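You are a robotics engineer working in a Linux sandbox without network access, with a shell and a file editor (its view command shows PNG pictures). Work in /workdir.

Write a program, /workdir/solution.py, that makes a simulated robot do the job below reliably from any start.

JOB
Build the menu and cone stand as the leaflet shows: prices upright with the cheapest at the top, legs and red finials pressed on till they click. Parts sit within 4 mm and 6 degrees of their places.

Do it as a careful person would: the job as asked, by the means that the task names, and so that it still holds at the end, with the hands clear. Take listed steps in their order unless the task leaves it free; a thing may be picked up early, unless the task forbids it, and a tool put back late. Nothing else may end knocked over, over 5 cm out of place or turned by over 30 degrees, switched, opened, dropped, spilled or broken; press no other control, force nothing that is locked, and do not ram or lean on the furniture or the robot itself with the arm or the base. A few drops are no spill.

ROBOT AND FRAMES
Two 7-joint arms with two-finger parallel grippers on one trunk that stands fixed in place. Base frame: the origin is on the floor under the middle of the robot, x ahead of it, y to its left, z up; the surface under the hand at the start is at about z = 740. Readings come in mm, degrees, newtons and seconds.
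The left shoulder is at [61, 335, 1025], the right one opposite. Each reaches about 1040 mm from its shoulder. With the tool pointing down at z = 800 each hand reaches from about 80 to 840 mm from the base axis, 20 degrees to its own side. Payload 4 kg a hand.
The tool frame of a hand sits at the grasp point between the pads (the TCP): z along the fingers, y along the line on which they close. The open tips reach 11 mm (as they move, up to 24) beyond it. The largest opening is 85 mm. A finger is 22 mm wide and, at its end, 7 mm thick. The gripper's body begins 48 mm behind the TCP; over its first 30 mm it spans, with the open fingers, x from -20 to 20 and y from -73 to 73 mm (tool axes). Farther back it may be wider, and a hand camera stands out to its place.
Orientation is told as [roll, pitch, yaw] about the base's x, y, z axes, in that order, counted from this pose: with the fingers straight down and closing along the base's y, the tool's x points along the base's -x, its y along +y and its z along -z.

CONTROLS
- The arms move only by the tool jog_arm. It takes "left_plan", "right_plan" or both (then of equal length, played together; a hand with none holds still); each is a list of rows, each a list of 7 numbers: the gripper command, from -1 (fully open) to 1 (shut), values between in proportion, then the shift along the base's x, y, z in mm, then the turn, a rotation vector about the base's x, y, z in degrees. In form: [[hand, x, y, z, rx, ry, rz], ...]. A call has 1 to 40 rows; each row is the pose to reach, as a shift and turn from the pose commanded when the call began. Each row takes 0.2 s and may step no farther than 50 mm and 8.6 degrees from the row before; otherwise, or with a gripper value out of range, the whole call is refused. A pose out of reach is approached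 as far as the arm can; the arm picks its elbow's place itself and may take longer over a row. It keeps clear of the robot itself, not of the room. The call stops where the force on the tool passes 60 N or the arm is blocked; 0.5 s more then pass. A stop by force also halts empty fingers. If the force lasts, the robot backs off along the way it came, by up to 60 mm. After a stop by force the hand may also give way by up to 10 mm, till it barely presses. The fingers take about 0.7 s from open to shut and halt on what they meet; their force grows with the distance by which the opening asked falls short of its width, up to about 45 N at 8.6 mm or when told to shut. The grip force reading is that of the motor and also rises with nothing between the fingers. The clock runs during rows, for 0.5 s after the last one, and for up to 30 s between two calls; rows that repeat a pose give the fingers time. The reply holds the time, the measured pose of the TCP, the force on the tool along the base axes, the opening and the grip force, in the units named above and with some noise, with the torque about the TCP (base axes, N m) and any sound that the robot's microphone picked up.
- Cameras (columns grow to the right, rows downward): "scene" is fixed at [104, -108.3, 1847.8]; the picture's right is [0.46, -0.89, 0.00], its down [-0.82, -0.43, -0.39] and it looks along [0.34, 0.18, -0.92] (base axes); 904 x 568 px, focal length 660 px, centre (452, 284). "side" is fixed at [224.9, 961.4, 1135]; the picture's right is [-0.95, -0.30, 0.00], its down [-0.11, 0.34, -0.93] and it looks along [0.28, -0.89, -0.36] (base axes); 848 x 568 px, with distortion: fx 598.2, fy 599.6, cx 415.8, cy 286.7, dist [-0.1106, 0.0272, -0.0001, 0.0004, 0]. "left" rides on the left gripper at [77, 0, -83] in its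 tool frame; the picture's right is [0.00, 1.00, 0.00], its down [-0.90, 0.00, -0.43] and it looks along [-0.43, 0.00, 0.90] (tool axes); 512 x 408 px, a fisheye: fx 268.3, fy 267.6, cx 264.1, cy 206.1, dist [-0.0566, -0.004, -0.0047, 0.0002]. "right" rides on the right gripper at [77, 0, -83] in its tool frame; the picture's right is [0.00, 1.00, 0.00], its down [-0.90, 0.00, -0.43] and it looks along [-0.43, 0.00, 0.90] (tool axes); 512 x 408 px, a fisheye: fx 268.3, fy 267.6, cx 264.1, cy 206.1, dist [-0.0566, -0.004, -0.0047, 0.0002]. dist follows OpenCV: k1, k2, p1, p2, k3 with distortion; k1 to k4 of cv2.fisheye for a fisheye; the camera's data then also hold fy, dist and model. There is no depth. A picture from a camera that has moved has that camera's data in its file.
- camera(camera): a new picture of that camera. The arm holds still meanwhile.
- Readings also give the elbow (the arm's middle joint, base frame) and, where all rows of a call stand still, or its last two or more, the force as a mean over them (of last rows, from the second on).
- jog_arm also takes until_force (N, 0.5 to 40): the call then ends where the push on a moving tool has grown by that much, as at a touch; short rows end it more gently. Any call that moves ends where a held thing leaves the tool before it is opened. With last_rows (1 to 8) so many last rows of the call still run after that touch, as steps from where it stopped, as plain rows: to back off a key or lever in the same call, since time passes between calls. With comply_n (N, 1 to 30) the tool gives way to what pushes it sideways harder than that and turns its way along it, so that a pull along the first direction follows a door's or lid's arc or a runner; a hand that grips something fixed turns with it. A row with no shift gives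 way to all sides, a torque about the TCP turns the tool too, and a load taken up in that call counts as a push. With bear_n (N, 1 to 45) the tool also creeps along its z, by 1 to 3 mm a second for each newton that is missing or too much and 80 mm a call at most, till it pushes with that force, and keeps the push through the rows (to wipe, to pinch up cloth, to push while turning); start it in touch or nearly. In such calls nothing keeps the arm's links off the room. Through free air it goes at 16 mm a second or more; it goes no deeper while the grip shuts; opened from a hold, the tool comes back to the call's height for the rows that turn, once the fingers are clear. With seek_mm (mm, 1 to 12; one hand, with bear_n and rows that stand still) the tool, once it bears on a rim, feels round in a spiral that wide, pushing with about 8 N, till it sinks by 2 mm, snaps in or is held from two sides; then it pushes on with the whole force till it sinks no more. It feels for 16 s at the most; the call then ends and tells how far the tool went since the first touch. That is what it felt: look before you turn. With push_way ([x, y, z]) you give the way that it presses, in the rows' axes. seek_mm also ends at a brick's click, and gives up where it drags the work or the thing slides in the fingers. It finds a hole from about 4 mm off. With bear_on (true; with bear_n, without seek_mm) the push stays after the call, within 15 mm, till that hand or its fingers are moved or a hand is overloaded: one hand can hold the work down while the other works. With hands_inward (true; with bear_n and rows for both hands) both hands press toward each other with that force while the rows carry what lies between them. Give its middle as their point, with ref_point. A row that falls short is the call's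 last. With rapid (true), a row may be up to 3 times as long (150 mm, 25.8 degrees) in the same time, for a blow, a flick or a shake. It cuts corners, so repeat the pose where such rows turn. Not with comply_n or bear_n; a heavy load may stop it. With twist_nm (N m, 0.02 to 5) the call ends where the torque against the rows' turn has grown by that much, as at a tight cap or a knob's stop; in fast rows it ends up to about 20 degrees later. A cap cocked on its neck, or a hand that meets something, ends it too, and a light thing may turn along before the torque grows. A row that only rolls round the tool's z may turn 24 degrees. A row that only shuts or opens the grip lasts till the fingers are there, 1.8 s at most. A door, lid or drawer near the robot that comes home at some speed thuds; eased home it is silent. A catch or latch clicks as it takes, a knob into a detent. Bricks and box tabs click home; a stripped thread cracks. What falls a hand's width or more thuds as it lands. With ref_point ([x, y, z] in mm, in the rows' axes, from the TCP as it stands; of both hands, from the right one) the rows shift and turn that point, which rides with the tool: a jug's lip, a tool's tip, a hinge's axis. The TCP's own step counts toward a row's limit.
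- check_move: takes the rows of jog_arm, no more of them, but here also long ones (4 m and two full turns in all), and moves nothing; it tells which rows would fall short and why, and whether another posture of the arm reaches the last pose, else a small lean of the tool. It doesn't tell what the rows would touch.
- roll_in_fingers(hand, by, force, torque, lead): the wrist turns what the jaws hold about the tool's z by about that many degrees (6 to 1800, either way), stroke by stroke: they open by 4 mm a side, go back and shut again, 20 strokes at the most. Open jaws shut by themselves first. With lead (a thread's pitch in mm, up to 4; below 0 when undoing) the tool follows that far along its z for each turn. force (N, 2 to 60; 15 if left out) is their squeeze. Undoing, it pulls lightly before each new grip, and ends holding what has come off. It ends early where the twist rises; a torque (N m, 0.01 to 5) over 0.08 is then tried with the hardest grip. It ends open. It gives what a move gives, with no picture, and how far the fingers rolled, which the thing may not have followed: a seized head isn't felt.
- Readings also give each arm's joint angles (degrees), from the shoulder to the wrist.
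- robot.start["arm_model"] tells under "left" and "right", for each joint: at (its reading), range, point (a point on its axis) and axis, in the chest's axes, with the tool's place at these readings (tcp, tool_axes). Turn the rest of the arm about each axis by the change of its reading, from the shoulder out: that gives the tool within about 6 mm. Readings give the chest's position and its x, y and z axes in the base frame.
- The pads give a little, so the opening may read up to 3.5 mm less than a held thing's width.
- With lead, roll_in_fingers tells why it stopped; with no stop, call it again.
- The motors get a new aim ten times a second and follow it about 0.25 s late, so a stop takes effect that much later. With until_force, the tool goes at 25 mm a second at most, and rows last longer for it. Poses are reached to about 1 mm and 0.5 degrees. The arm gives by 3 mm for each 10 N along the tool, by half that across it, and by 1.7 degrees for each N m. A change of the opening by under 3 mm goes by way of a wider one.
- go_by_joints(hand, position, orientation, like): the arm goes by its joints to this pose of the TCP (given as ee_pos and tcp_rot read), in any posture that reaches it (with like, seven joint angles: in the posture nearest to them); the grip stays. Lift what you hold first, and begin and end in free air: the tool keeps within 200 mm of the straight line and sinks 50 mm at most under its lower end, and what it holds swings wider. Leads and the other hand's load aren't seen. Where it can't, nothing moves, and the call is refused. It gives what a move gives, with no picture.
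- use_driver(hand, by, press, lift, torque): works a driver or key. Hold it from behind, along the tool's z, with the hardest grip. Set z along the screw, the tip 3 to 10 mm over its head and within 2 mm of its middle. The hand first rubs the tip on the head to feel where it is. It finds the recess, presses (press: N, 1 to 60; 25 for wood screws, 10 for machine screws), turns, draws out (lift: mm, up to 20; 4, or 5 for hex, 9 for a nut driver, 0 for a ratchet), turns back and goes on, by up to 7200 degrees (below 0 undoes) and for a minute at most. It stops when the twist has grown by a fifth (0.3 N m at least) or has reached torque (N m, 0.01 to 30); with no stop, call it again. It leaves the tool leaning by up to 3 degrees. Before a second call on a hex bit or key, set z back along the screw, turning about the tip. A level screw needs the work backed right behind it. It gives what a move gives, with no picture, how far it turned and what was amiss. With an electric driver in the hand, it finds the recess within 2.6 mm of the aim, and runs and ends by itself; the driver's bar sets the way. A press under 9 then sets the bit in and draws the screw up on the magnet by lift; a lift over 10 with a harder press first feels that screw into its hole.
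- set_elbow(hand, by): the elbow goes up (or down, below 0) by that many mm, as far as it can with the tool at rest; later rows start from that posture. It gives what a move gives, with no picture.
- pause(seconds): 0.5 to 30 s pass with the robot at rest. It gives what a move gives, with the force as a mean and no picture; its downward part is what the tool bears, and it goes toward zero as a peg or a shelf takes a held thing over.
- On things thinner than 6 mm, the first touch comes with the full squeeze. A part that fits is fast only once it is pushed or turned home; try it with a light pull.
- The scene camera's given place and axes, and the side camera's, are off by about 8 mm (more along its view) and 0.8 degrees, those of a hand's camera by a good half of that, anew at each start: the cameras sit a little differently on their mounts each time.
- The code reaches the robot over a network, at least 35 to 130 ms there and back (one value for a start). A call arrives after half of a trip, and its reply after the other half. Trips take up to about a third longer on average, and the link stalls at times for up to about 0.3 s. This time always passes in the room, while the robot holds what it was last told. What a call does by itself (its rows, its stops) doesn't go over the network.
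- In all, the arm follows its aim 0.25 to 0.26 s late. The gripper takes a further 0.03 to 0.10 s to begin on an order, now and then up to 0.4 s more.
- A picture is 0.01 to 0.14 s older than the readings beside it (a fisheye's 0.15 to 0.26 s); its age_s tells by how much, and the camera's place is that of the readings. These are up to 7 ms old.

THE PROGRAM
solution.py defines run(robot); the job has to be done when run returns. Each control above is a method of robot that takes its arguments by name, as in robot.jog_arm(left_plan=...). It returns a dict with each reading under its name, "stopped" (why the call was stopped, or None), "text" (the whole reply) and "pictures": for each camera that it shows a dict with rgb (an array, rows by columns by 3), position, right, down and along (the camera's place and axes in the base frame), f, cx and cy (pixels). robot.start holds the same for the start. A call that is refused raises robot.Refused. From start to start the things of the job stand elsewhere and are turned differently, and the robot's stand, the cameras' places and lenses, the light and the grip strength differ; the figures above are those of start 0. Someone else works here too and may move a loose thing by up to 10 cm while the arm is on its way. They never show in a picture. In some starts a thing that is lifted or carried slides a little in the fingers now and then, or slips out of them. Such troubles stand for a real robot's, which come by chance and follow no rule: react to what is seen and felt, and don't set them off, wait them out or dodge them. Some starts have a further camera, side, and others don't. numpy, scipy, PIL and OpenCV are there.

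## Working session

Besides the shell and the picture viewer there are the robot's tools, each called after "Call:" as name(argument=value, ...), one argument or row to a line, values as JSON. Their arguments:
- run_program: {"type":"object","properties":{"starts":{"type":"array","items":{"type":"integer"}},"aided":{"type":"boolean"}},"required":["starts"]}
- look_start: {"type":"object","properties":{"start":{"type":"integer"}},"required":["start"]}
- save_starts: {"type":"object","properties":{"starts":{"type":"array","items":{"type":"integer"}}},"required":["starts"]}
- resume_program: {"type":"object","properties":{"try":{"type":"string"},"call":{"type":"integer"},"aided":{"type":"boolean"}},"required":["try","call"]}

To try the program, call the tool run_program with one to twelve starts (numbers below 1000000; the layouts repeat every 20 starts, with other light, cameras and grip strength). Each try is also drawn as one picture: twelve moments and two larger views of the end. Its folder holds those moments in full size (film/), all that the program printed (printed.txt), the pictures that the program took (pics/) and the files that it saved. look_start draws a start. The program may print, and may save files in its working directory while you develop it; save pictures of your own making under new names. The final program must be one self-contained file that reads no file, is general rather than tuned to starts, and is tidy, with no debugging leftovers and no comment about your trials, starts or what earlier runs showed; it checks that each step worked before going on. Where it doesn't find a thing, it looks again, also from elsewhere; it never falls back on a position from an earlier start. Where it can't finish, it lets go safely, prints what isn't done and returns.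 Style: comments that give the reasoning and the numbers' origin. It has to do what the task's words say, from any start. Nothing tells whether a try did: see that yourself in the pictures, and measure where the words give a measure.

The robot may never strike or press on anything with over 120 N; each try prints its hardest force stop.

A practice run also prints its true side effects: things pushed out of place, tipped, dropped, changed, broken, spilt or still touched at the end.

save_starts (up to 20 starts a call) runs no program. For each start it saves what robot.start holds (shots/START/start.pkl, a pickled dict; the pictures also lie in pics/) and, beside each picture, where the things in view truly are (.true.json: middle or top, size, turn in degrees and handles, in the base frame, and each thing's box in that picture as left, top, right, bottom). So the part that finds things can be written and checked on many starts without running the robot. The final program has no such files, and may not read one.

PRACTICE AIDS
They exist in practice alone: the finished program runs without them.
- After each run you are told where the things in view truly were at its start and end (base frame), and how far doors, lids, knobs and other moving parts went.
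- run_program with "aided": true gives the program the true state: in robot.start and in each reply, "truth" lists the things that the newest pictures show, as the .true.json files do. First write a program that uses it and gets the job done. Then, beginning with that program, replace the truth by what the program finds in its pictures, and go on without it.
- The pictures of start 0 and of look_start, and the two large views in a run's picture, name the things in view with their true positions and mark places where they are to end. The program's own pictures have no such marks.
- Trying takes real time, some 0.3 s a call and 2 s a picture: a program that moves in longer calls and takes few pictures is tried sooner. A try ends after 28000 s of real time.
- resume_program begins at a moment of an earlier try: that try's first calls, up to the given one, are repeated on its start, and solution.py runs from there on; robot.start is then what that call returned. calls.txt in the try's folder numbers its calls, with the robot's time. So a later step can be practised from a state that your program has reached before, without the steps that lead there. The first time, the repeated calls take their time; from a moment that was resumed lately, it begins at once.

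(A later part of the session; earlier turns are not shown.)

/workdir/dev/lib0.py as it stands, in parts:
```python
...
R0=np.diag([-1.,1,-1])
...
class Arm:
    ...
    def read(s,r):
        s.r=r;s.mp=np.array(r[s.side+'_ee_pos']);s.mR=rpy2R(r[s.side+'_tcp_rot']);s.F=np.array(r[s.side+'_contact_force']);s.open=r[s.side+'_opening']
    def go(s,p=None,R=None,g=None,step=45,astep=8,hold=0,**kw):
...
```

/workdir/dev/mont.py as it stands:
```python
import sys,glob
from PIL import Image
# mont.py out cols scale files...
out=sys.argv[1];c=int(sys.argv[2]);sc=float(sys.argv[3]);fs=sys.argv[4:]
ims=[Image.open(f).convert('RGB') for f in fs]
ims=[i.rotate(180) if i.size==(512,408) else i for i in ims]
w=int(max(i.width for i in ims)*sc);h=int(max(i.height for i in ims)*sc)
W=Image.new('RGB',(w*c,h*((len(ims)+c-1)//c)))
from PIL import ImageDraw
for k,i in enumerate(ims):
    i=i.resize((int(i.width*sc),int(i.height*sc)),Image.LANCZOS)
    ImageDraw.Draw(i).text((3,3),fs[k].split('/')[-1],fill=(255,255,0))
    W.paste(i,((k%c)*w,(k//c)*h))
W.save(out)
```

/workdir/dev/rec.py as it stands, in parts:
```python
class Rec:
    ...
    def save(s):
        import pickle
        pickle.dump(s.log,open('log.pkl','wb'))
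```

```bash
cd /workdir; ls runs/004_start0; cut -c1-420 runs/004_start0/printed.txt | sed 's/contact_force/F/; s/grasp_force/gF/; s/right joints allow a turn about the tool.s z of/allow/' | head -150
```

```text
calls.txt
film
film.png
log.pkl
pics
printed.txt
solution.py
{'stopped': None, 'text': 'every row is in reach', 'every row is in reach': '', 'pictures': {}}
{'stopped': None, 'text': 'right hand would fall short: row 2 (row 2: joint 6, 7 at its end (1 is at the shoulder); short by 2.0 mm and 52.0 degrees; another posture of the arm reaches the last pose)', 'right hand would fall short': 'row 2 (row 2: joint 6, 7 at its end (1 is at the shoulder); short by 2.0 mm and 52.0 degrees; another posture of the arm reaches the last pose)', 'pictures': {}}
{'stopped': None, 'text': 'right hand would fall short: row 2 (row 2: joint 4 at its end (1 is at the shoulder); short by 342.0 mm and 0.0 degrees; no clear posture reaches the last pose from here)', 'right hand would fall short': 'row 2 (row 2: joint 4 at its end (1 is at the shoulder); short by 342.0 mm and 0.0 degrees; no clear posture reaches the last pose from here)', 'pictures': {}}
t: 5.8
left_ee_pos: [350.6, 449.4, 1049.6]
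left_tcp_rot: [-0.1, 0.2, -89.9]
left_F: [-0.9, -0.2, 0.3]
left_torque: [-0.03, -0.01, -0.01]
left_opening: 85.2
left_gF: 0.1
left_joint angles: [-14.1, 1.4, 8.5, 104.6, 0.0, 74.0, -67.5]
left_elbow: [69.4, 336.9, 1446.1]
right_ee_pos: [532.3, -108.5, 1022.9]
right_tcp_rot: [0.0, 0.0, 0.0]
right_F: [0.5, -0.5, -0.4]
right_torque: [0.01, 0.02, -0.02]
right_opening: 85.3
right_gF: 0.1
right_joint angles: [7.9, 33.8, -31.9, 69.1, 17.3, 81.6, 142.2]
right_elbow: [291.8, -303.2, 1375.6]
chest position: [0.1, 0.1, 1024.8]
chest axes: [[1.0, 0.0, 0.0], [0.0, 1.0, 0.0], [0.0, 0.0, 1.0]]
refused it found no way there; nothing moved
view [576.5  24.  957.6] [  0.   0. 180.] stopped=None t=14.9 ee_pos=[576.3, 24.3, 957.5] tcp_rot=[0.1, -0.2, 179.9] F=[0.8, 0.0, 0.4] torque=[0.03, 0.0, 0.01] opening=85.3 gF=0.0 joint angles=[44.4, 49.6, 27.3, 48.9, -20.5, 85.4, -24.2] elbow=[293.6, -108.7, 1294.6]
    [576.4  24.2 957.8] [0.1, -0.2, 180.0]
   mount [ 76.31   0.24 -82.37] [-0.69 -0.24 -0.13]
view [524.   76.5 957.6] [  0.   0. -90.] stopped=None t=19.8 ee_pos=[523.7, 76.6, 957.2] tcp_rot=[0.0, -0.1, -89.9] F=[-0.6, -0.3, -0.4] torque=[0.0, 0.01, 0.02] opening=85.3 gF=0.1 joint angles=[29.9, 49.9, -30.1, 51.1, 22.7, 83.8, 37.1] elbow=[343.6, -174.6, 1297.1]
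    [523.9  76.6 957.8] [0.1, 0.0, -90.0]
   mount [ 76.6   -0.26 -82.6 ] [-0.26 -0.4   0.1 ]
view [524.  -28.5 957.6] [ 0.  0. 90.] stopped=None t=28.6 ee_pos=[524.0, -28.2, 957.8] tcp_rot=[0.0, -0.2, 90.1] F=[-0.2, -0.1, -0.2] torque=[-0.04, 0.0, -0.01] opening=85.3 gF=0.0 joint angles=[54.3, 40.9, 42.0, 71.5, -26.9, 77.1, -103.6] elbow=[231.1, -107.1, 1338.2]
    [524.  -28.2 957.8] [0.0, -0.2, 90.1]
   mount [ 77.51   0.24 -82.57] [-0.23 -0.51  0.07]
view [474.7   6.  957.6] [ 0.  0. 20.] stopped=None t=32.9 ee_pos=[474.4, 6.3, 957.9] tcp_rot=[0.0, -0.1, 20.2] F=[0.0, -0.1, -0.1] torque=[-0.02, 0.01, 0.03] opening=85.3 gF=0.0 joint angles=[75.5, 64.2, 98.4, 77.0, -66.2, 103.0, -153.6] elbow=[168.5, 33.3, 1200.3]
    [474.6   6.2 957.9] [0.1, -0.1, 20.3]
   mount [ 77.32  -0.31 -82.54] [-0.2  -0.4   0.03]
view [448.6  24.  928.1] [  0.  40. 180.] stopped=None t=38.9 ee_pos=[449.0, 23.9, 928.1] tcp_rot=[0.1, 40.0, 179.8] F=[1.4, -0.1, -0.4] torque=[0.0, 0.02, -0.03] opening=85.3 gF=0.1 joint angles=[98.2, 35.4, 53.7, 112.1, 13.0, 21.4, -67.8] elbow=[31.0, -80.1, 1363.7]
    [448.8  23.5 928.2] [0.1, 40.0, -179.8]
   mount [ 7.602e+01  6.000e-02 -8.281e+01] [-0.95 -0.06 -0.39]
view [ 458.1 -290.   932.2] [  0.  25. 180.] stopped=None t=44.0 ee_pos=[457.9, -290.1, 932.3] tcp_rot=[0.0, 25.1, -179.9] F=[0.0, 0.3, 0.3] torque=[0.02, -0.01, -0.03] opening=85.3 gF=0.0 joint angles=[34.7, 7.5, 29.8, 130.2, -4.2, 18.3, -2.2] elbow=[112.3, -301.8, 1442.2]
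    [ 458.1 -290.1  932.1] [0.0, 25.1, -179.9]
   mount [ 76.44   0.26 -82.79] [-0.63 -0.26  0.03]
view [ 562.7 -290.   919.4] [  0. -10. 180.] stopped=None t=48.7 ee_pos=[562.6, -290.3, 918.9] tcp_rot=[0.1, -10.0, 179.8] F=[0.9, 0.2, -0.5] torque=[0.0, 0.0, -0.01] opening=85.3 gF=0.1 joint angles=[4.7, 39.7, 1.3, 73.6, -1.4, 76.6, -3.4] elbow=[330.3, -313.8, 1346.3]
    [ 562.6 -290.   919.4] [0.1, -9.9, 179.8]
   mount [ 76.54   0.23 -82.59] [-0.44 -0.23  0.17]
view [ 490.  -362.7  919.4] [  0. -10.  90.] stopped=None t=52.8 ee_pos=[490.2, -362.4, 919.4] tcp_rot=[0.1, -10.0, 89.8] F=[0.3, -0.2, 0.2] torque=[-0.01, 0.02, 0.0] opening=85.3 gF=0.1 joint angles=[19.9, 30.6, 46.6, 100.6, -34.1, 66.0, -50.4] elbow=[265.9, -265.0, 1383.9]
    [ 490.3 -362.4  919.2] [0.2, -9.9, 89.9]
   mount [ 77.27   0.83 -82.51] [-0.83 -0.26 -0.03]
view [ 490.  -217.3  919.4] [ -0. -10. -90.] stopped=None t=59.2 ee_pos=[490.2, -216.8, 919.8] tcp_rot=[0.0, -10.0, -90.2] F=[0.3, -0.3, -0.2] torque=[-0.02, 0.0, -0.02] opening=85.3 gF=0.1 joint angles=[-5.6, 34.8, -42.0, 93.9, 33.5, 68.5, 42.6] elbow=[296.4, -359.8, 1371.6]
    [ 490.1 -217.   919.7] [0.0, -10.0, -90.2]
   mount [ 76.66  -0.51 -82.36] [-0.51 -0.36 -0.08]
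view [ 421.7 -314.8  919.4] [  0. -10.  20.] stopped=None t=65.6 ee_pos=[421.9, -314.8, 918.8] tcp_rot=[0.3, -9.9, 19.8] F=[0.8, 0.1, -0.2] torque=[0.01, 0.0, 0.05] opening=85.3 gF=0.1 joint angles=[-55.7, 53.1, -98.2, 120.1, 60.9, 71.0, 134.7] elbow=[238.3, -609.5, 1281.0]
    [ 422.  -314.9  918.9] [0.2, -9.9, 19.8]
   mount [ 7.775e+01 -8.000e-02 -8.260e+01] [-0.68 -0.33 -0.03]
view [ 685.6 -212.   895.7] [ 0. 10. 20.] stopped=None t=71.6 ee_pos=[685.6, -212.3, 895.2] tcp_rot=[0.2, 10.0, 19.7] F=[-0.3, 0.3, 0.6] torque=[0.02, 0.0, -0.01] opening=85.3 gF=0.1 joint angles=[1.2, 70.0, -57.7, 28.0, 51.6, 103.7, 174.9] elbow=[452.7, -331.7, 1173.0]
    [ 685.4 -212.1  895.9] [0.2, 10.0, 19.7]
   mount [ 77.21  -0.34 -82.45] [-0.09 -0.4  -0.02]
view [ 691.  -240.9  892.5] [ 0.  0. 90.] stopped=None t=86.3 ee_pos=[691.1, -241.3, 891.9] tcp_rot=[0.1, 0.0, 90.3] F=[-0.1, 0.2, 0.7] torque=[0.02, -0.01, 0.01] opening=85.3 gF=0.1 joint angles=[20.1, 54.3, 31.8, 53.1, -25.9, 78.5, -84.3] elbow=[387.0, -217.0, 1266.5]
    [ 691.1 -241.2  892.1] [0.1, 0.0, 90.3]
   mount [ 76.9    0.45 -82.6 ] [-0.45  0.1   0.1 ]
view [ 646.5 -210.   888.9] [  0.  30. 180.] stopped=None t=91.2 ee_pos=[646.5, -210.2, 888.4] tcp_rot=[-0.2, 30.1, 179.7] F=[-0.3, 0.3, 0.2] torque=[-0.01, -0.01, 0.04] opening=85.3 gF=0.1 joint angles=[22.3, 32.6, 10.2, 103.0, 7.4, 15.8, -21.9] elbow=[272.1, -248.2, 1379.2]
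    [ 646.6 -210.   888.6] [-0.2, 30.1, 179.7]
   mount [ 76.5    0.18 -82.92] [-0.64 -0.18  0.11]
view [ 363.6 -190.   878.7] [  0. -10. 180.] stopped=None t=94.9 ee_pos=[363.0, -190.2, 878.7] tcp_rot=[0.1, -9.9, 179.9] F=[-0.3, 0.8, -0.5] torque=[0.0, -0.01, 0.01] opening=85.3 gF=0.0 joint angles=[20.3, 23.3, -1.3, 113.2, -3.8, 52.9, -19.2] elbow=[216.9, -275.9, 1410.9]
    [ 363.5 -189.7  878.7] [0.2, -10.0, 179.9]
   mount [ 76.47   0.53 -82.33] [-0.56 -0.53 -0.08]
view [ 320.  -233.6  878.7] [  0. -10.  90.] stopped=None t=99.7 ee_pos=[320.0, -234.2, 879.0] tcp_rot=[-0.2, -10.0, 90.0] F=[-0.1, 0.4, -0.6] torque=[-0.01, -0.03, -0.01] opening=85.3 gF=0.1 joint angles=[22.9, 10.6, 16.0, 133.8, -21.8, 36.6, -79.6] elbow=[133.9, -304.4, 1439.4]
    [ 320.  -234.1  879. ] [-0.2, -10.0, 90.1]
   mount [ 77.35   0.47 -82.49] [-0.47 -0.34 -0.08]
refused it found no way there; nothing moved
view [ 320.  -146.4  878.7] [ -0. -10. -90.] stopped=None t=106.0 ee_pos=[320.1, -146.8, 878.4] tcp_rot=[0.1, -10.1, -90.2] F=[0.7, 0.1, -0.6] torque=[0.0, -0.01, -0.03] opening=85.3 gF=0.0 joint angles=[2.2, 31.9, -56.2, 117.3, 37.7, 59.4, 9.8] elbow=[276.4, -330.1, 1386.0]
    [ 320.1 -146.9  878.6] [0.1, -10.1, -90.2]
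   mount [ 76.77  -0.37 -82.24] [-0.37 -0.27 -0.22]
view [315.6 -59.  882.2] [  0.  25. 180.] stopped=None t=113.3 ee_pos=[315.5, -59.2, 882.7] tcp_rot=[0.1, 25.0, -179.7] F=[0.6, -0.6, -0.2] torque=[-0.01, 0.06, 0.01] opening=85.3 gF=0.0 joint angles=[75.0, 17.4, 12.2, 129.7, 42.4, 28.3, -100.2] elbow=[99.6, -206.6, 1426.4]
    [315.4 -59.2 882.4] [0.1, 25.0, -179.7]
   mount [ 76.35   0.42 -82.57] [-0.62 -0.43 -0.21]
view [ 348.  -102.6  878.7] [  0. -10.  90.] stopped=None t=118.0 ee_pos=[348.2, -102.5, 878.7] tcp_rot=[-0.3, -9.9, 90.1] F=[0.9, -0.1, -0.1] torque=[-0.03, -0.02, -0.03] opening=85.3 gF=0.0 joint angles=[36.4, 18.4, 6.6, 121.6, -18.0, 36.3, -105.9] elbow=[169.7, -256.0, 1423.5]
    [ 348.1 -102.6  878.6] [-0.3, -9.9, 90.2]
   mount [ 76.95   0.38 -82.56] [-0.38  0.04  0.07]
view [391.6 -59.  878.7] [  0. -10. 180.] stopped=None t=122.3 ee_pos=[391.4, -59.2, 878.3] tcp_rot=[-0.2, -10.0, -179.8] F=[0.4, -0.4, 0.0] torque=[0.02, 0.0, 0.02] opening=85.3 gF=0.0 joint angles=[8.3, 40.0, -43.1, 95.4, 21.3, 62.3, -56.9] elbow=[326.1, -298.0, 1349.8]
    [391.2 -59.2 878.4] [-0.2, -10.0, -179.9]
   mount [ 76.46   0.27 -82.33] [-0.56 -0.27 -0.08]
0 stopped=None t=128.5 ee_pos=[620.0, -419.7, 900.1] tcp_rot=[-0.2, 0.0, -179.8] F=[-0.7, -0.3, -0.9] mean force=[-0.21, -0.05, 0.13] torque=[0.01, -0.02, 0.02] opening=42.8 gF=0.1 joint angles=[-27.6, 47.3, -37.4, 71.4, 28.1, 70.2, -9.7] elbow=[326.5, -476.6, 1311.9] allow=[220.0, -200.0]
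0.5 stopped=None t=130.5 ee_pos=[620.0, -419.7, 900.1] tcp_rot=[-0.2, 0.0, -179.8] F=[-0.2, -0.7, -0.6] mean force=[0.09, -0.12, 0.1] torque=[0.0, -0.04, 0.01] opening=20.9 gF=0.0 joint angles=[-27.6, 47.3, -37.4, 71.4, 28.1, 70.2, -9.7] elbow=[326.5, -476.6, 1311.9] allow=[220.0, -200.0]
0.7 stopped=None t=132.3 ee_pos=[619.9, -419.7, 900.1] tcp_rot=[-0.2, 0.0, -179.8] F=[0.0, 0.1, -0.3] mean force=[-0.26, 0.06, -0.09] torque=[0.0, -0.01, 0.01] opening=12.8 gF=0.1 joint angles=[-27.6, 47.3, -37.4, 71.4, 28.1, 70.2, -9.7] elbow=[326.5, -476.6, 1311.9] allow=[220.0, -200.0]
1 stopped=None t=134.2 ee_pos=[620.0, -419.7, 900.1] tcp_rot=[-0.2, 0.0, -179.8] F=[-0.1, 1.0, 0.5] mean force=[-0.33, 0.0, -0.05] torque=[0.03, -0.03, 0.02] opening=0.0 gF=36.7 joint angles=[-27.6, 47.3, -37.4, 71.4, 28.1, 70.2, -9.7] elbow=[326.5, -476.6, 1311.9] allow=[220.0, -200.0]
[ 620.3 -420.   790. ] [ 621.  -420.   789.3] [-0.2, 0.0, -179.8]
[ 620.6 -420.   790. ] [ 621.  -420.1  789.4] [-0.2, 0.0, -179.8]
[ 620.9 -420.   790. ] [ 621.  -420.   789.3] [-0.2, 0.0, -179.8]
[ 620.9 -419.7  790. ] [ 621.2 -420.1  790.4] [-0.2, 0.0, -179.8]
[ 620.9 -419.4  790. ] [ 621.1 -420.1  790.3] [-0.2, 0.0, -179.8]
[ 620.9 -419.1  790. ] [ 620.6 -419.3  790.2] [-0.2, 0.0, -179.8]
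[ 620.9 -419.1  790.3] [ 620.7 -419.3  790.2] [-0.2, 0.0, -179.8]
[ 620.9 -419.1  790.6] [ 620.6 -419.3  790.2] [-0.2, 0.0, -179.8]
[ 620.9 -419.1  790.9] [ 620.8 -419.3  791.3] [-0.2, 0.0, -179.8]
[ 620.6 -419.1  790.9] [ 620.8 -419.   790.4] [-0.2, 0.0, -179.8]
[ 620.3 -419.1  790.9] [ 620.8 -419.   790.5] [-0.2, 0.0, -179.8]
[ 620.  -419.1  790.9] [ 619.9 -419.5  791.6] [-0.2, 0.0, -179.8]
[ 620.  -419.1  790.9] [ 619.9 -419.4  791.3] [-0.2, 0.0, -179.8]
[ 620.  -419.1  790.9] [ 619.2 -418.9  791.2] [-0.2, 0.0, -179.8]
[ 620.  -419.1  790.9] [ 620.1 -419.6  791.6] [-0.2, 0.0, -179.3]
[ 620.  -419.1  790.9] [ 619.3 -418.8  790.5] [-0.1, 0.0, -179.3]
t: 149.7
left_ee_pos: [350.5, 449.5, 1049.5]
left_tcp_rot: [-0.1, 0.2, -89.8]
left_F: [-0.6, 0.9, 0.8]
left_torque: [-0.03, -0.05, -0.01]
left_opening: 85.2
left_gF: 0.1
left_joint angles: [-14.1, 1.4, 8.5, 104.6, 0.0, 74.0, -67.5]
left_elbow: [69.4, 336.9, 1446.1]
right_ee_pos: [619.8, -419.2, 763.9]
right_tcp_rot: [-0.2, 0.0, -179.3]
right_F: [0.0, -0.1, 0.2]
right_torque: [0.03, -0.01, -0.02]
right_opening: 0.0
right_gF: 35.6
right_joint angles: [-25.9, 57.1, -32.1, 78.6, 33.4, 53.8, -13.5]
right_elbow: [374.7, -491.8, 1257.7]
allow: [220.0, -210.0]
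chest position: [0.1, 0.1, 1024.8]
chest axes: [[1.0, 0.0, 0.0], [0.0, 1.0, 0.0], [0.0, 0.0, 1.0]]
stopped in row 8 (right hand): the force on the tool changed by as much as was asked; the commanded pose now lies on the row's line, as far along as the tool got
stopped=None t=151.3 ee_pos=[619.9, -419.3, 763.9] tcp_rot=[-0.2, 0.0, -179.3] F=[0.3, 0.0, 1.5] mean force=[0.04, 0.09, 0.24] torque=[0.01, 0.01, 0.02] opening=0.0 gF=35.4 joint angles=[-25.9, 57.1, -32.1, 78.6, 33.4, 53.8, -13.5] elbow=[374.7, -491.8, 1257.7]
stopped=None t=152.4 ee_pos=[619.9, -419.3, 763.9] tcp_rot=[-0.1, 0.0, -179.3] F=[0.2, 0.1, 1.9] mean force=[-0.9, 0.07, 2.06] torque=[0.02, -0.04, -0.02] opening=0.0 gF=36.1 joint angles=[-25.8, 57.1, -32.1, 78.6, 33.4, 53.8, -13.5] elbow=[374.7, -491.8, 1257.7] allow=[220.0, -210.0]
stopped=None t=153.6 ee_pos=[619.9, -419.3, 763.9] tcp_rot=[-0.2, 0.1, -179.3] F=[0.3, 0.8, 3.9] mean force=[0.37, 0.37, 3.67] torque=[0.0, 0.03, -0.03] opening=0.0 gF=35.4 joint angles=[-25.9, 57.1, -32.1, 78.8, 33.4, 53.6, -13.5] elbow=[374.1, -490.2, 1258.0] allow=[220.0, -210.0]
stopped=None t=154.7 ee_pos=[619.9, -419.3, 763.9] tcp_rot=[-0.2, 0.1, -179.3] F=[0.3, 0.3, 2.8] mean force=[0.54, 0.51, 3.33] torque=[0.03, 0.06, 0.0] opening=0.0 gF=36.0 joint angles=[-25.9, 57.1, -32.1, 78.8, 33.4, 53.6, -13.5] elbow=[374.1, -490.2, 1258.0] allow=[220.0, -210.0]
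stopped=None t=155.9 ee_pos=[619.9, -419.3, 763.8] tcp_rot=[-0.1, 0.0, -179.3] F=[-1.5, -0.1, 6.3] mean force=[-1.63, 0.56, 6.21] torque=[0.02, 0.0, 0.02] opening=0.0 gF=35.9 joint angles=[-25.8, 57.1, -32.1, 78.6, 33.4, 53.8, -13.5] elbow=[375.9, -489.6, 1257.2] allow=[220.0, -210.0]
[ 619.8 -419.2  789.9] stopped=None t=157.1 ee_pos=[619.3, -419.9, 789.8] tcp_rot=[-0.1, 0.0, -179.3] F=[-0.7, 0.3, 0.8] mean force=[0.17, 0.1, 0.66] torque=[-0.02, 0.01, -0.03] opening=0.0 gF=35.4 joint angles=[-26.3, 54.8, -32.9, 78.1, 32.0, 56.4, -12.5] elbow=[364.1, -490.8, 1270.2] allow=[220.0, -210.0]
```

```bash
cd /workdir; cat > dev/ba.py <<'E'
import pickle,numpy as np,cv2,sys
from scipy.spatial.transform import Rotation as Rot
from scipy.optimize import least_squares
np.set_printoptions(precision=2,suppress=True,linewidth=150)
class C:
    def __init__(s,c,m=np.zeros(6)):
        s.c=c;s.rgb=c['rgb'];R=np.array([c['right'],c['down'],c['along']]).T
        u,_,v=np.linalg.svd(R);s.R0=u@v;s.p0=np.array(c['position']);s.set(m)
        s.K=np.array([[c['f'],0,c['cx']],[0,c['fy'],c['cy']],[0,0,1]]);s.D=np.array(c['dist'])
    def set(s,m):
        s.p=s.p0+s.R0@m[:3];s.R=s.R0@Rot.from_rotvec(m[3:6],degrees=True).as_matrix()
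    def loc(s,uv):
        x=cv2.fisheye.undistortPoints(np.array(uv,float).reshape(-1,1,2),s.K,s.D).reshape(-1,2)
        d=np.c_[x,np.ones(len(x))];return d/np.linalg.norm(d,axis=1)[:,None]
    def ray(s,uv): return s.loc(uv)@s.R.T
    def proj(s,X):
        x=(X-s.p)@s.R;r=np.hypot(x[...,0],x[...,1])+1e-9;t=np.arctan2(r,x[...,2]);k=s.D
        d=t*(1+k[0]*t**2+k[1]*t**4+k[2]*t**6+k[3]*t**8)/r
        return np.stack([s.K[0,0]*d*x[...,0]+s.K[0,2],s.K[1,1]*d*x[...,1]+s.K[1,2]],-1)
def cams(run,side):
    log=pickle.load(open(f'runs/{run}/log.pkl','rb'))
    return [C(r['pictures'][side]) for n,k,r in log if n=='camera' and k['camera']==side]
if __name__=='__main__':
    cs=cams('004_start0','right')[:19]
    sift=cv2.SIFT_create(contrastThreshold=.02,enable_precise_upscale=True);F=[]
    for c in cs:
        k,d=sift.detectAndCompute(cv2.cvtColor(c.rgb,cv2.COLOR_RGB2GRAY),None)
        F.append((c.loc([p.pt for p in k]),d,np.array([p.size for p in k])))
    M=[]
    for i in range(len(cs)):
        for j in range(i):
            m=cv2.BFMatcher().knnMatch(F[i][1],F[j][1],k=2)
            for a,b in m:
                if a.distance<.7*b.distance and F[i][2][a.queryIdx]<8: M.append((i,j,*F[i][0][a.queryIdx],*F[j][0][a.trainIdx]))
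    M=np.array(M);I=M[:,0].astype(int);J=M[:,1].astype(int)
    def res(m,full=False):
        for c in cs:c.set(m)
        R=np.array([c.R for c in cs]);P=np.array([c.p for c in cs])
        a=np.einsum('nij,nj->ni',R[I],M[:,2:5]);b=np.einsum('nij,nj->ni',R[J],M[:,5:8]);t=P[J]-P[I]
        n=np.cross(a,b);e=(n*t).sum(1)/np.sqrt((np.cross(t,a)**2).sum(1)+(np.cross(t,b)**2).sum(1))*268
        return e
    ok=(abs(res(np.zeros(6)))<12)&(np.linalg.norm(M[:,2:5]-M[:,5:8],axis=1)>.02)
    M=M[ok];I=I[ok];J=J[ok]
    m=np.zeros(6)
    for f in(3,1,.4):
        m=least_squares(res,m,loss='cauchy',f_scale=f).x;print(m,len(M),np.median(abs(res(m))))
    np.save('dev/m0r.npy',m)
E
python3 dev/ba.py; python3 dev/mont.py dev/t.png 4 1 $(ls runs/004_start0/pics/*right.png | tail -n +2 | head -12)
```

```text
[ 0.23 -0.99 -8.    0.13  0.58  0.37] 1664 0.7978297382811321
[ 0.19 -1.9  -7.76 -0.04  0.61  0.39] 1664 0.7569279110315155
[ 0.18 -1.94 -7.82 -0.07  0.62  0.4 ] 1664 0.7611768353399722
```

View /workdir/dev/t.png

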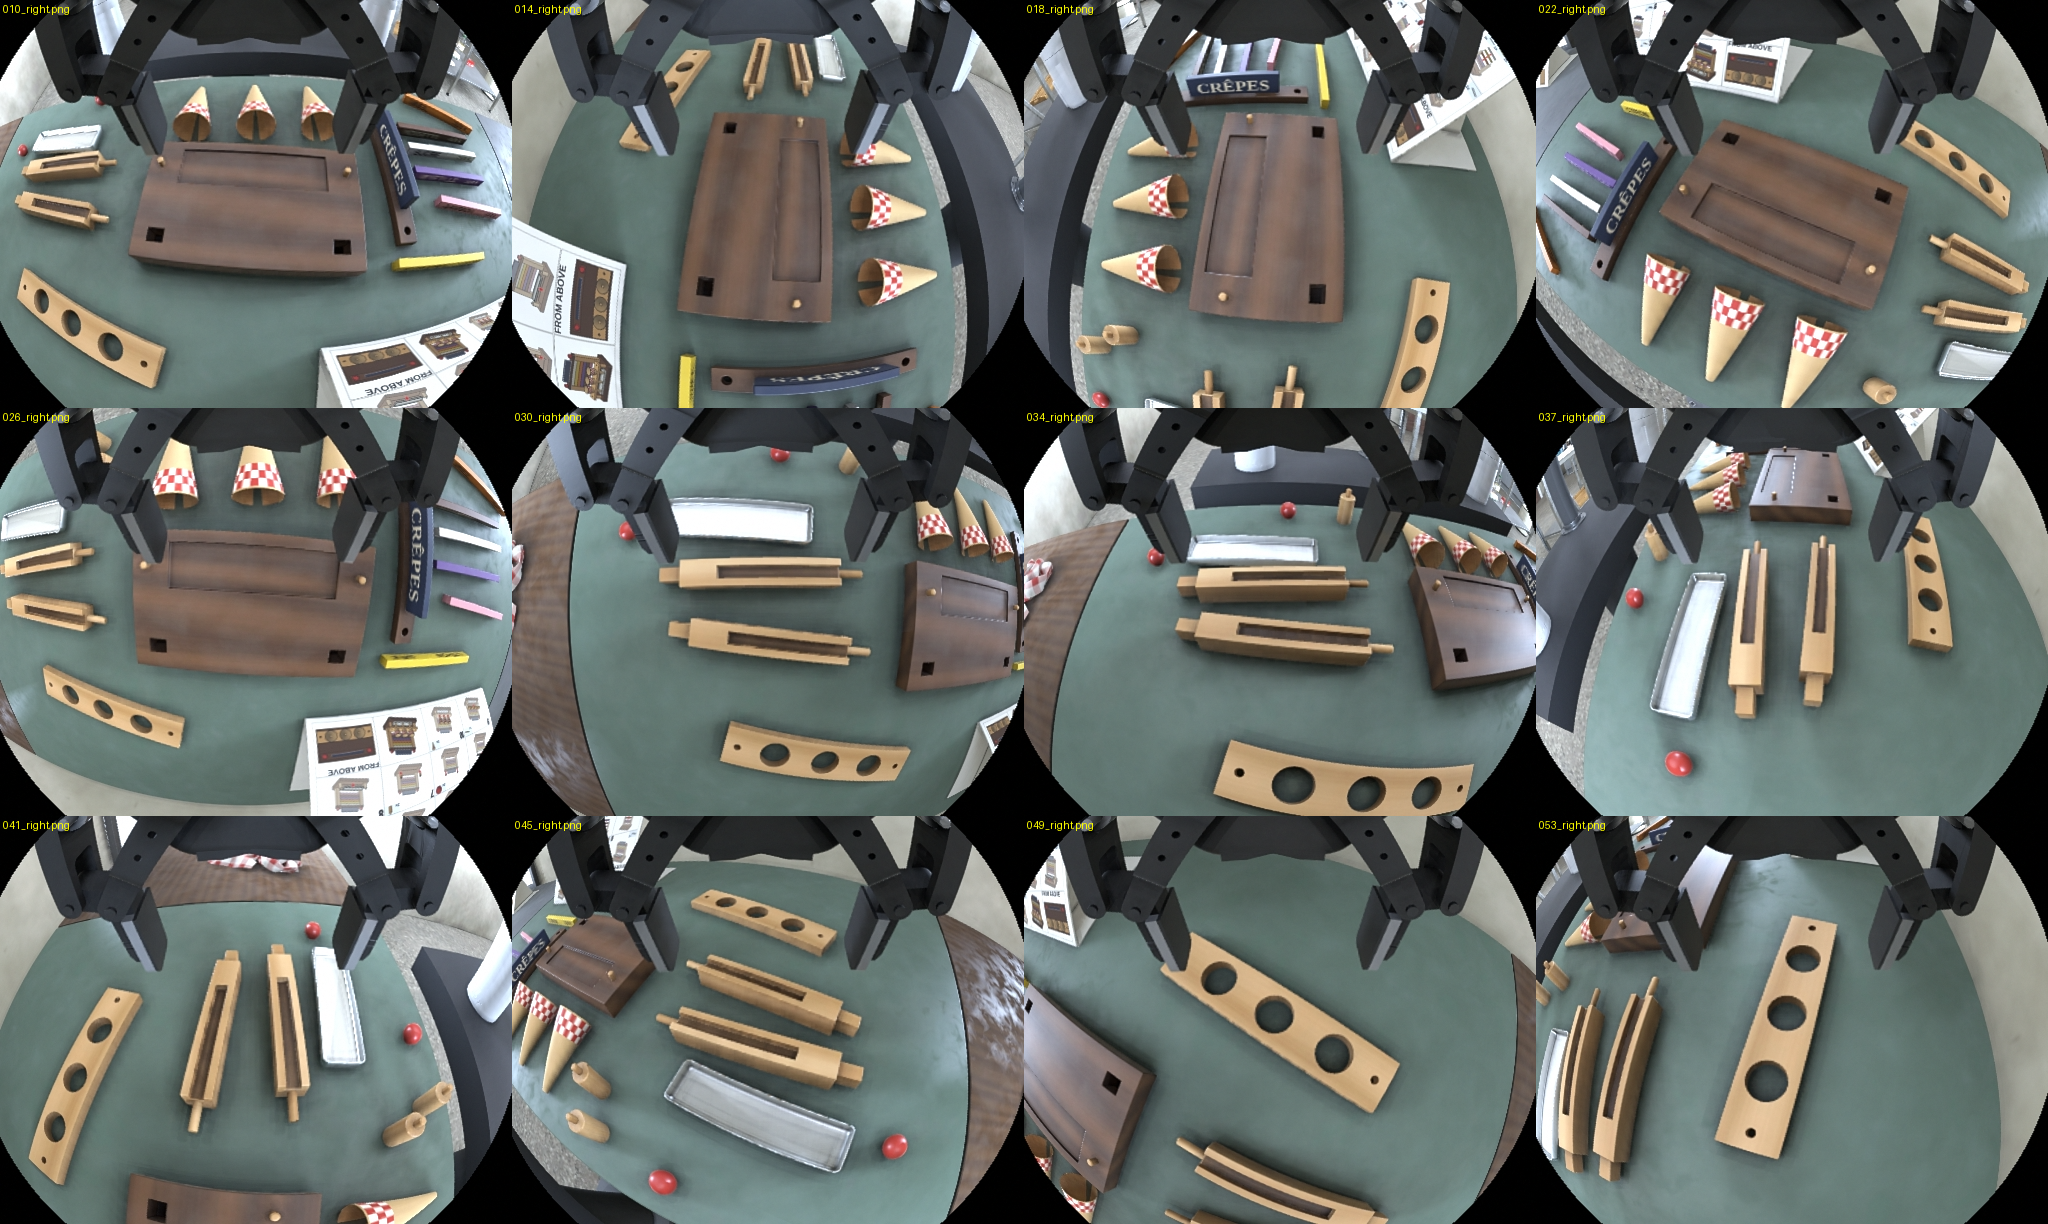

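```bash
cd /workdir; cat > dev/ba2.py <<'E'
import sys;sys.path.insert(0,'dev')
from ba import *
cs=cams('004_start0','right')[:19]
sift=cv2.SIFT_create(contrastThreshold=.02,enable_precise_upscale=True);F=[]
for c in cs:
    k,d=sift.detectAndCompute(cv2.cvtColor(c.rgb,cv2.COLOR_RGB2GRAY),None)
    F.append((np.array([p.pt for p in k]),d,np.array([p.size for p in k])))
M=[]
for i in range(len(cs)):
    for j in range(i):
        m=cv2.BFMatcher().knnMatch(F[i][1],F[j][1],k=2)
        for a,b in m:
            if a.distance<.6*b.distance and F[i][2][a.queryIdx]<6: M.append((i,j,*F[i][0][a.queryIdx],*F[j][0][a.trainIdx]))
M=np.array(M);M=M[np.linalg.norm(M[:,2:4]-M[:,4:6],axis=1)>5]
K0=cs[0].K.copy();D0=cs[0].D.copy()
def res(x):
    I=M[:,0].astype(int);J=M[:,1].astype(int)
    for c in cs:c.set(x[:6])
    c=cs[0];c.K=K0.copy();c.K[0,0]+=x[6];c.K[1,1]+=x[6]+x[13];c.K[:2,2]+=x[7:9];c.D=D0+[x[9]/100,0,0,0]
    R=Rot.from_rotvec(x[10:13],degrees=True).as_matrix()@np.array([c.R for c in cs]);P=np.array([c.p for c in cs])
    a=np.einsum('nij,nj->ni',R[I],c.loc(M[:,2:4]));b=np.einsum('nij,nj->ni',R[J],c.loc(M[:,4:6]));t=P[J]-P[I]
    n=np.cross(a,b);return (n*t).sum(1)/np.sqrt((np.cross(t,a)**2).sum(1)+(np.cross(t,b)**2).sum(1))*268
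M=M[abs(res(np.zeros(14)))<12]
for name,idx in(('mount',range(6)),('+f',range(7)),('+c',range(9)),('+k',range(10)),('+base',[*range(6),10,11,12]),('all',range(14))):
    idx=list(idx);x=np.zeros(14)
    def g(y): x[idx]=y;return res(x)
    y=x[idx]
    for f in(3,1,.4): y=least_squares(g,y,loss='cauchy',f_scale=f).x
    e=abs(g(y));print(name,x,len(M),np.percentile(e,[25,50,75]))
E
python3 dev/ba2.py
```

```text
mount [ 0.06 -2.15 -7.65 -0.08  0.64  0.4   0.    0.    0.    0.    0.    0.    0.    0.  ] 748 [0.17 0.52 3.36]
+f [ 0.07 -2.15 -7.49 -0.08  0.64  0.4  -0.14  0.    0.    0.    0.    0.    0.    0.  ] 748 [0.17 0.53 3.34]
+c [ 0.02 -2.04 -7.59 -0.11  0.89  0.4  -0.02  1.03  0.22  0.    0.    0.    0.    0.  ] 748 [0.16 0.49 3.36]
+k [ 0.01 -2.19 -7.82 -0.17  0.85  0.4   0.42  0.86  0.33 -0.13  0.    0.    0.    0.  ] 748 [0.16 0.5  3.39]
+base [ 0.04 -2.03 -7.9  -0.06  0.66  0.34  0.    0.    0.    0.    0.3  -0.    0.    0.  ] 748 [0.17 0.49 3.42]
all [ 0.03 -1.78 -8.25  0.01  0.89  0.35  0.6   1.03 -0.05 -0.07  0.31  0.01  0.02 -0.51] 748 [0.16 0.46 3.46]
```

```bash
cd /workdir; cat > dev/rect.py <<'E'
import sys;sys.path.insert(0,'dev')
from ba import *
def rect(c,o,ex,ey,w,h,s=3,grid=10):
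    xs=(np.arange(w*s)-w*s/2)/s;ys=(np.arange(h*s)-h*s/2)/s
    X=np.array(o)+xs[None,:,None]*np.array(ex)-ys[:,None,None]*np.array(ey)
    uv=c.proj(X).astype('f4');im=cv2.remap(c.rgb,uv[...,0],uv[...,1],cv2.INTER_CUBIC)
    for x in range(-int(w/2/grid)*grid,int(w/2)+1,grid):
        for y in range(-int(h/2/grid)*grid,int(h/2)+1,grid):
            cv2.circle(im,(int(x*s+w*s/2),int(-y*s+h*s/2)),2 if x%50==0 and y%50==0 else 0,(0,255,255),-1)
    return im
def ax(yaw): a=np.radians(yaw);return [np.cos(a),np.sin(a),0],[-np.sin(a),np.cos(a),0]
if __name__=='__main__':
    cs=cams('004_start0','right');m=np.load('dev/m0r.npy')
    for c in cs:c.set(m)
    a=np.hstack([rect(cs[i],[524,24,772],*ax(-95),300,180) for i in(0,1)])
    b=np.hstack([rect(cs[5],[528,-279,z],*ax(82),300,50) for z in(770,755)])
    b2=np.hstack([rect(cs[8],[452,-290,z],*ax(90),300,50) for z in(770,755)])
    c=np.hstack([rect(cs[10],[691,-210,755],*ax(-105),300,70),rect(cs[13],[385,-322,757],*ax(85),300,70)])
    d=np.hstack([rect(cs[1],[458,233,z],*ax(0),300,50) for z in(756,796)])
    e=np.hstack([rect(cs[17],[348,-59,755],[0,1,0],[0,0,1],300,10)]*2)
    e=np.hstack([rect(cs[17],[348,-59,755],[1,0,0],[0,0,1],150,110),rect(cs[16],[348,-59,755],[1,0,0],[0,1,0],150,110),rect(cs[13],[320,-185,770],[0,1,0],[0,0,1],150,110),rect(cs[13],[290,-266,752],[0,1,0],[0,0,1],150,110)])
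    cv2.imwrite('dev/t.png',np.vstack([a,b,b2,c,d,e])[...,::-1])
E
python3 dev/rect.py
```

```text
(no output)
```

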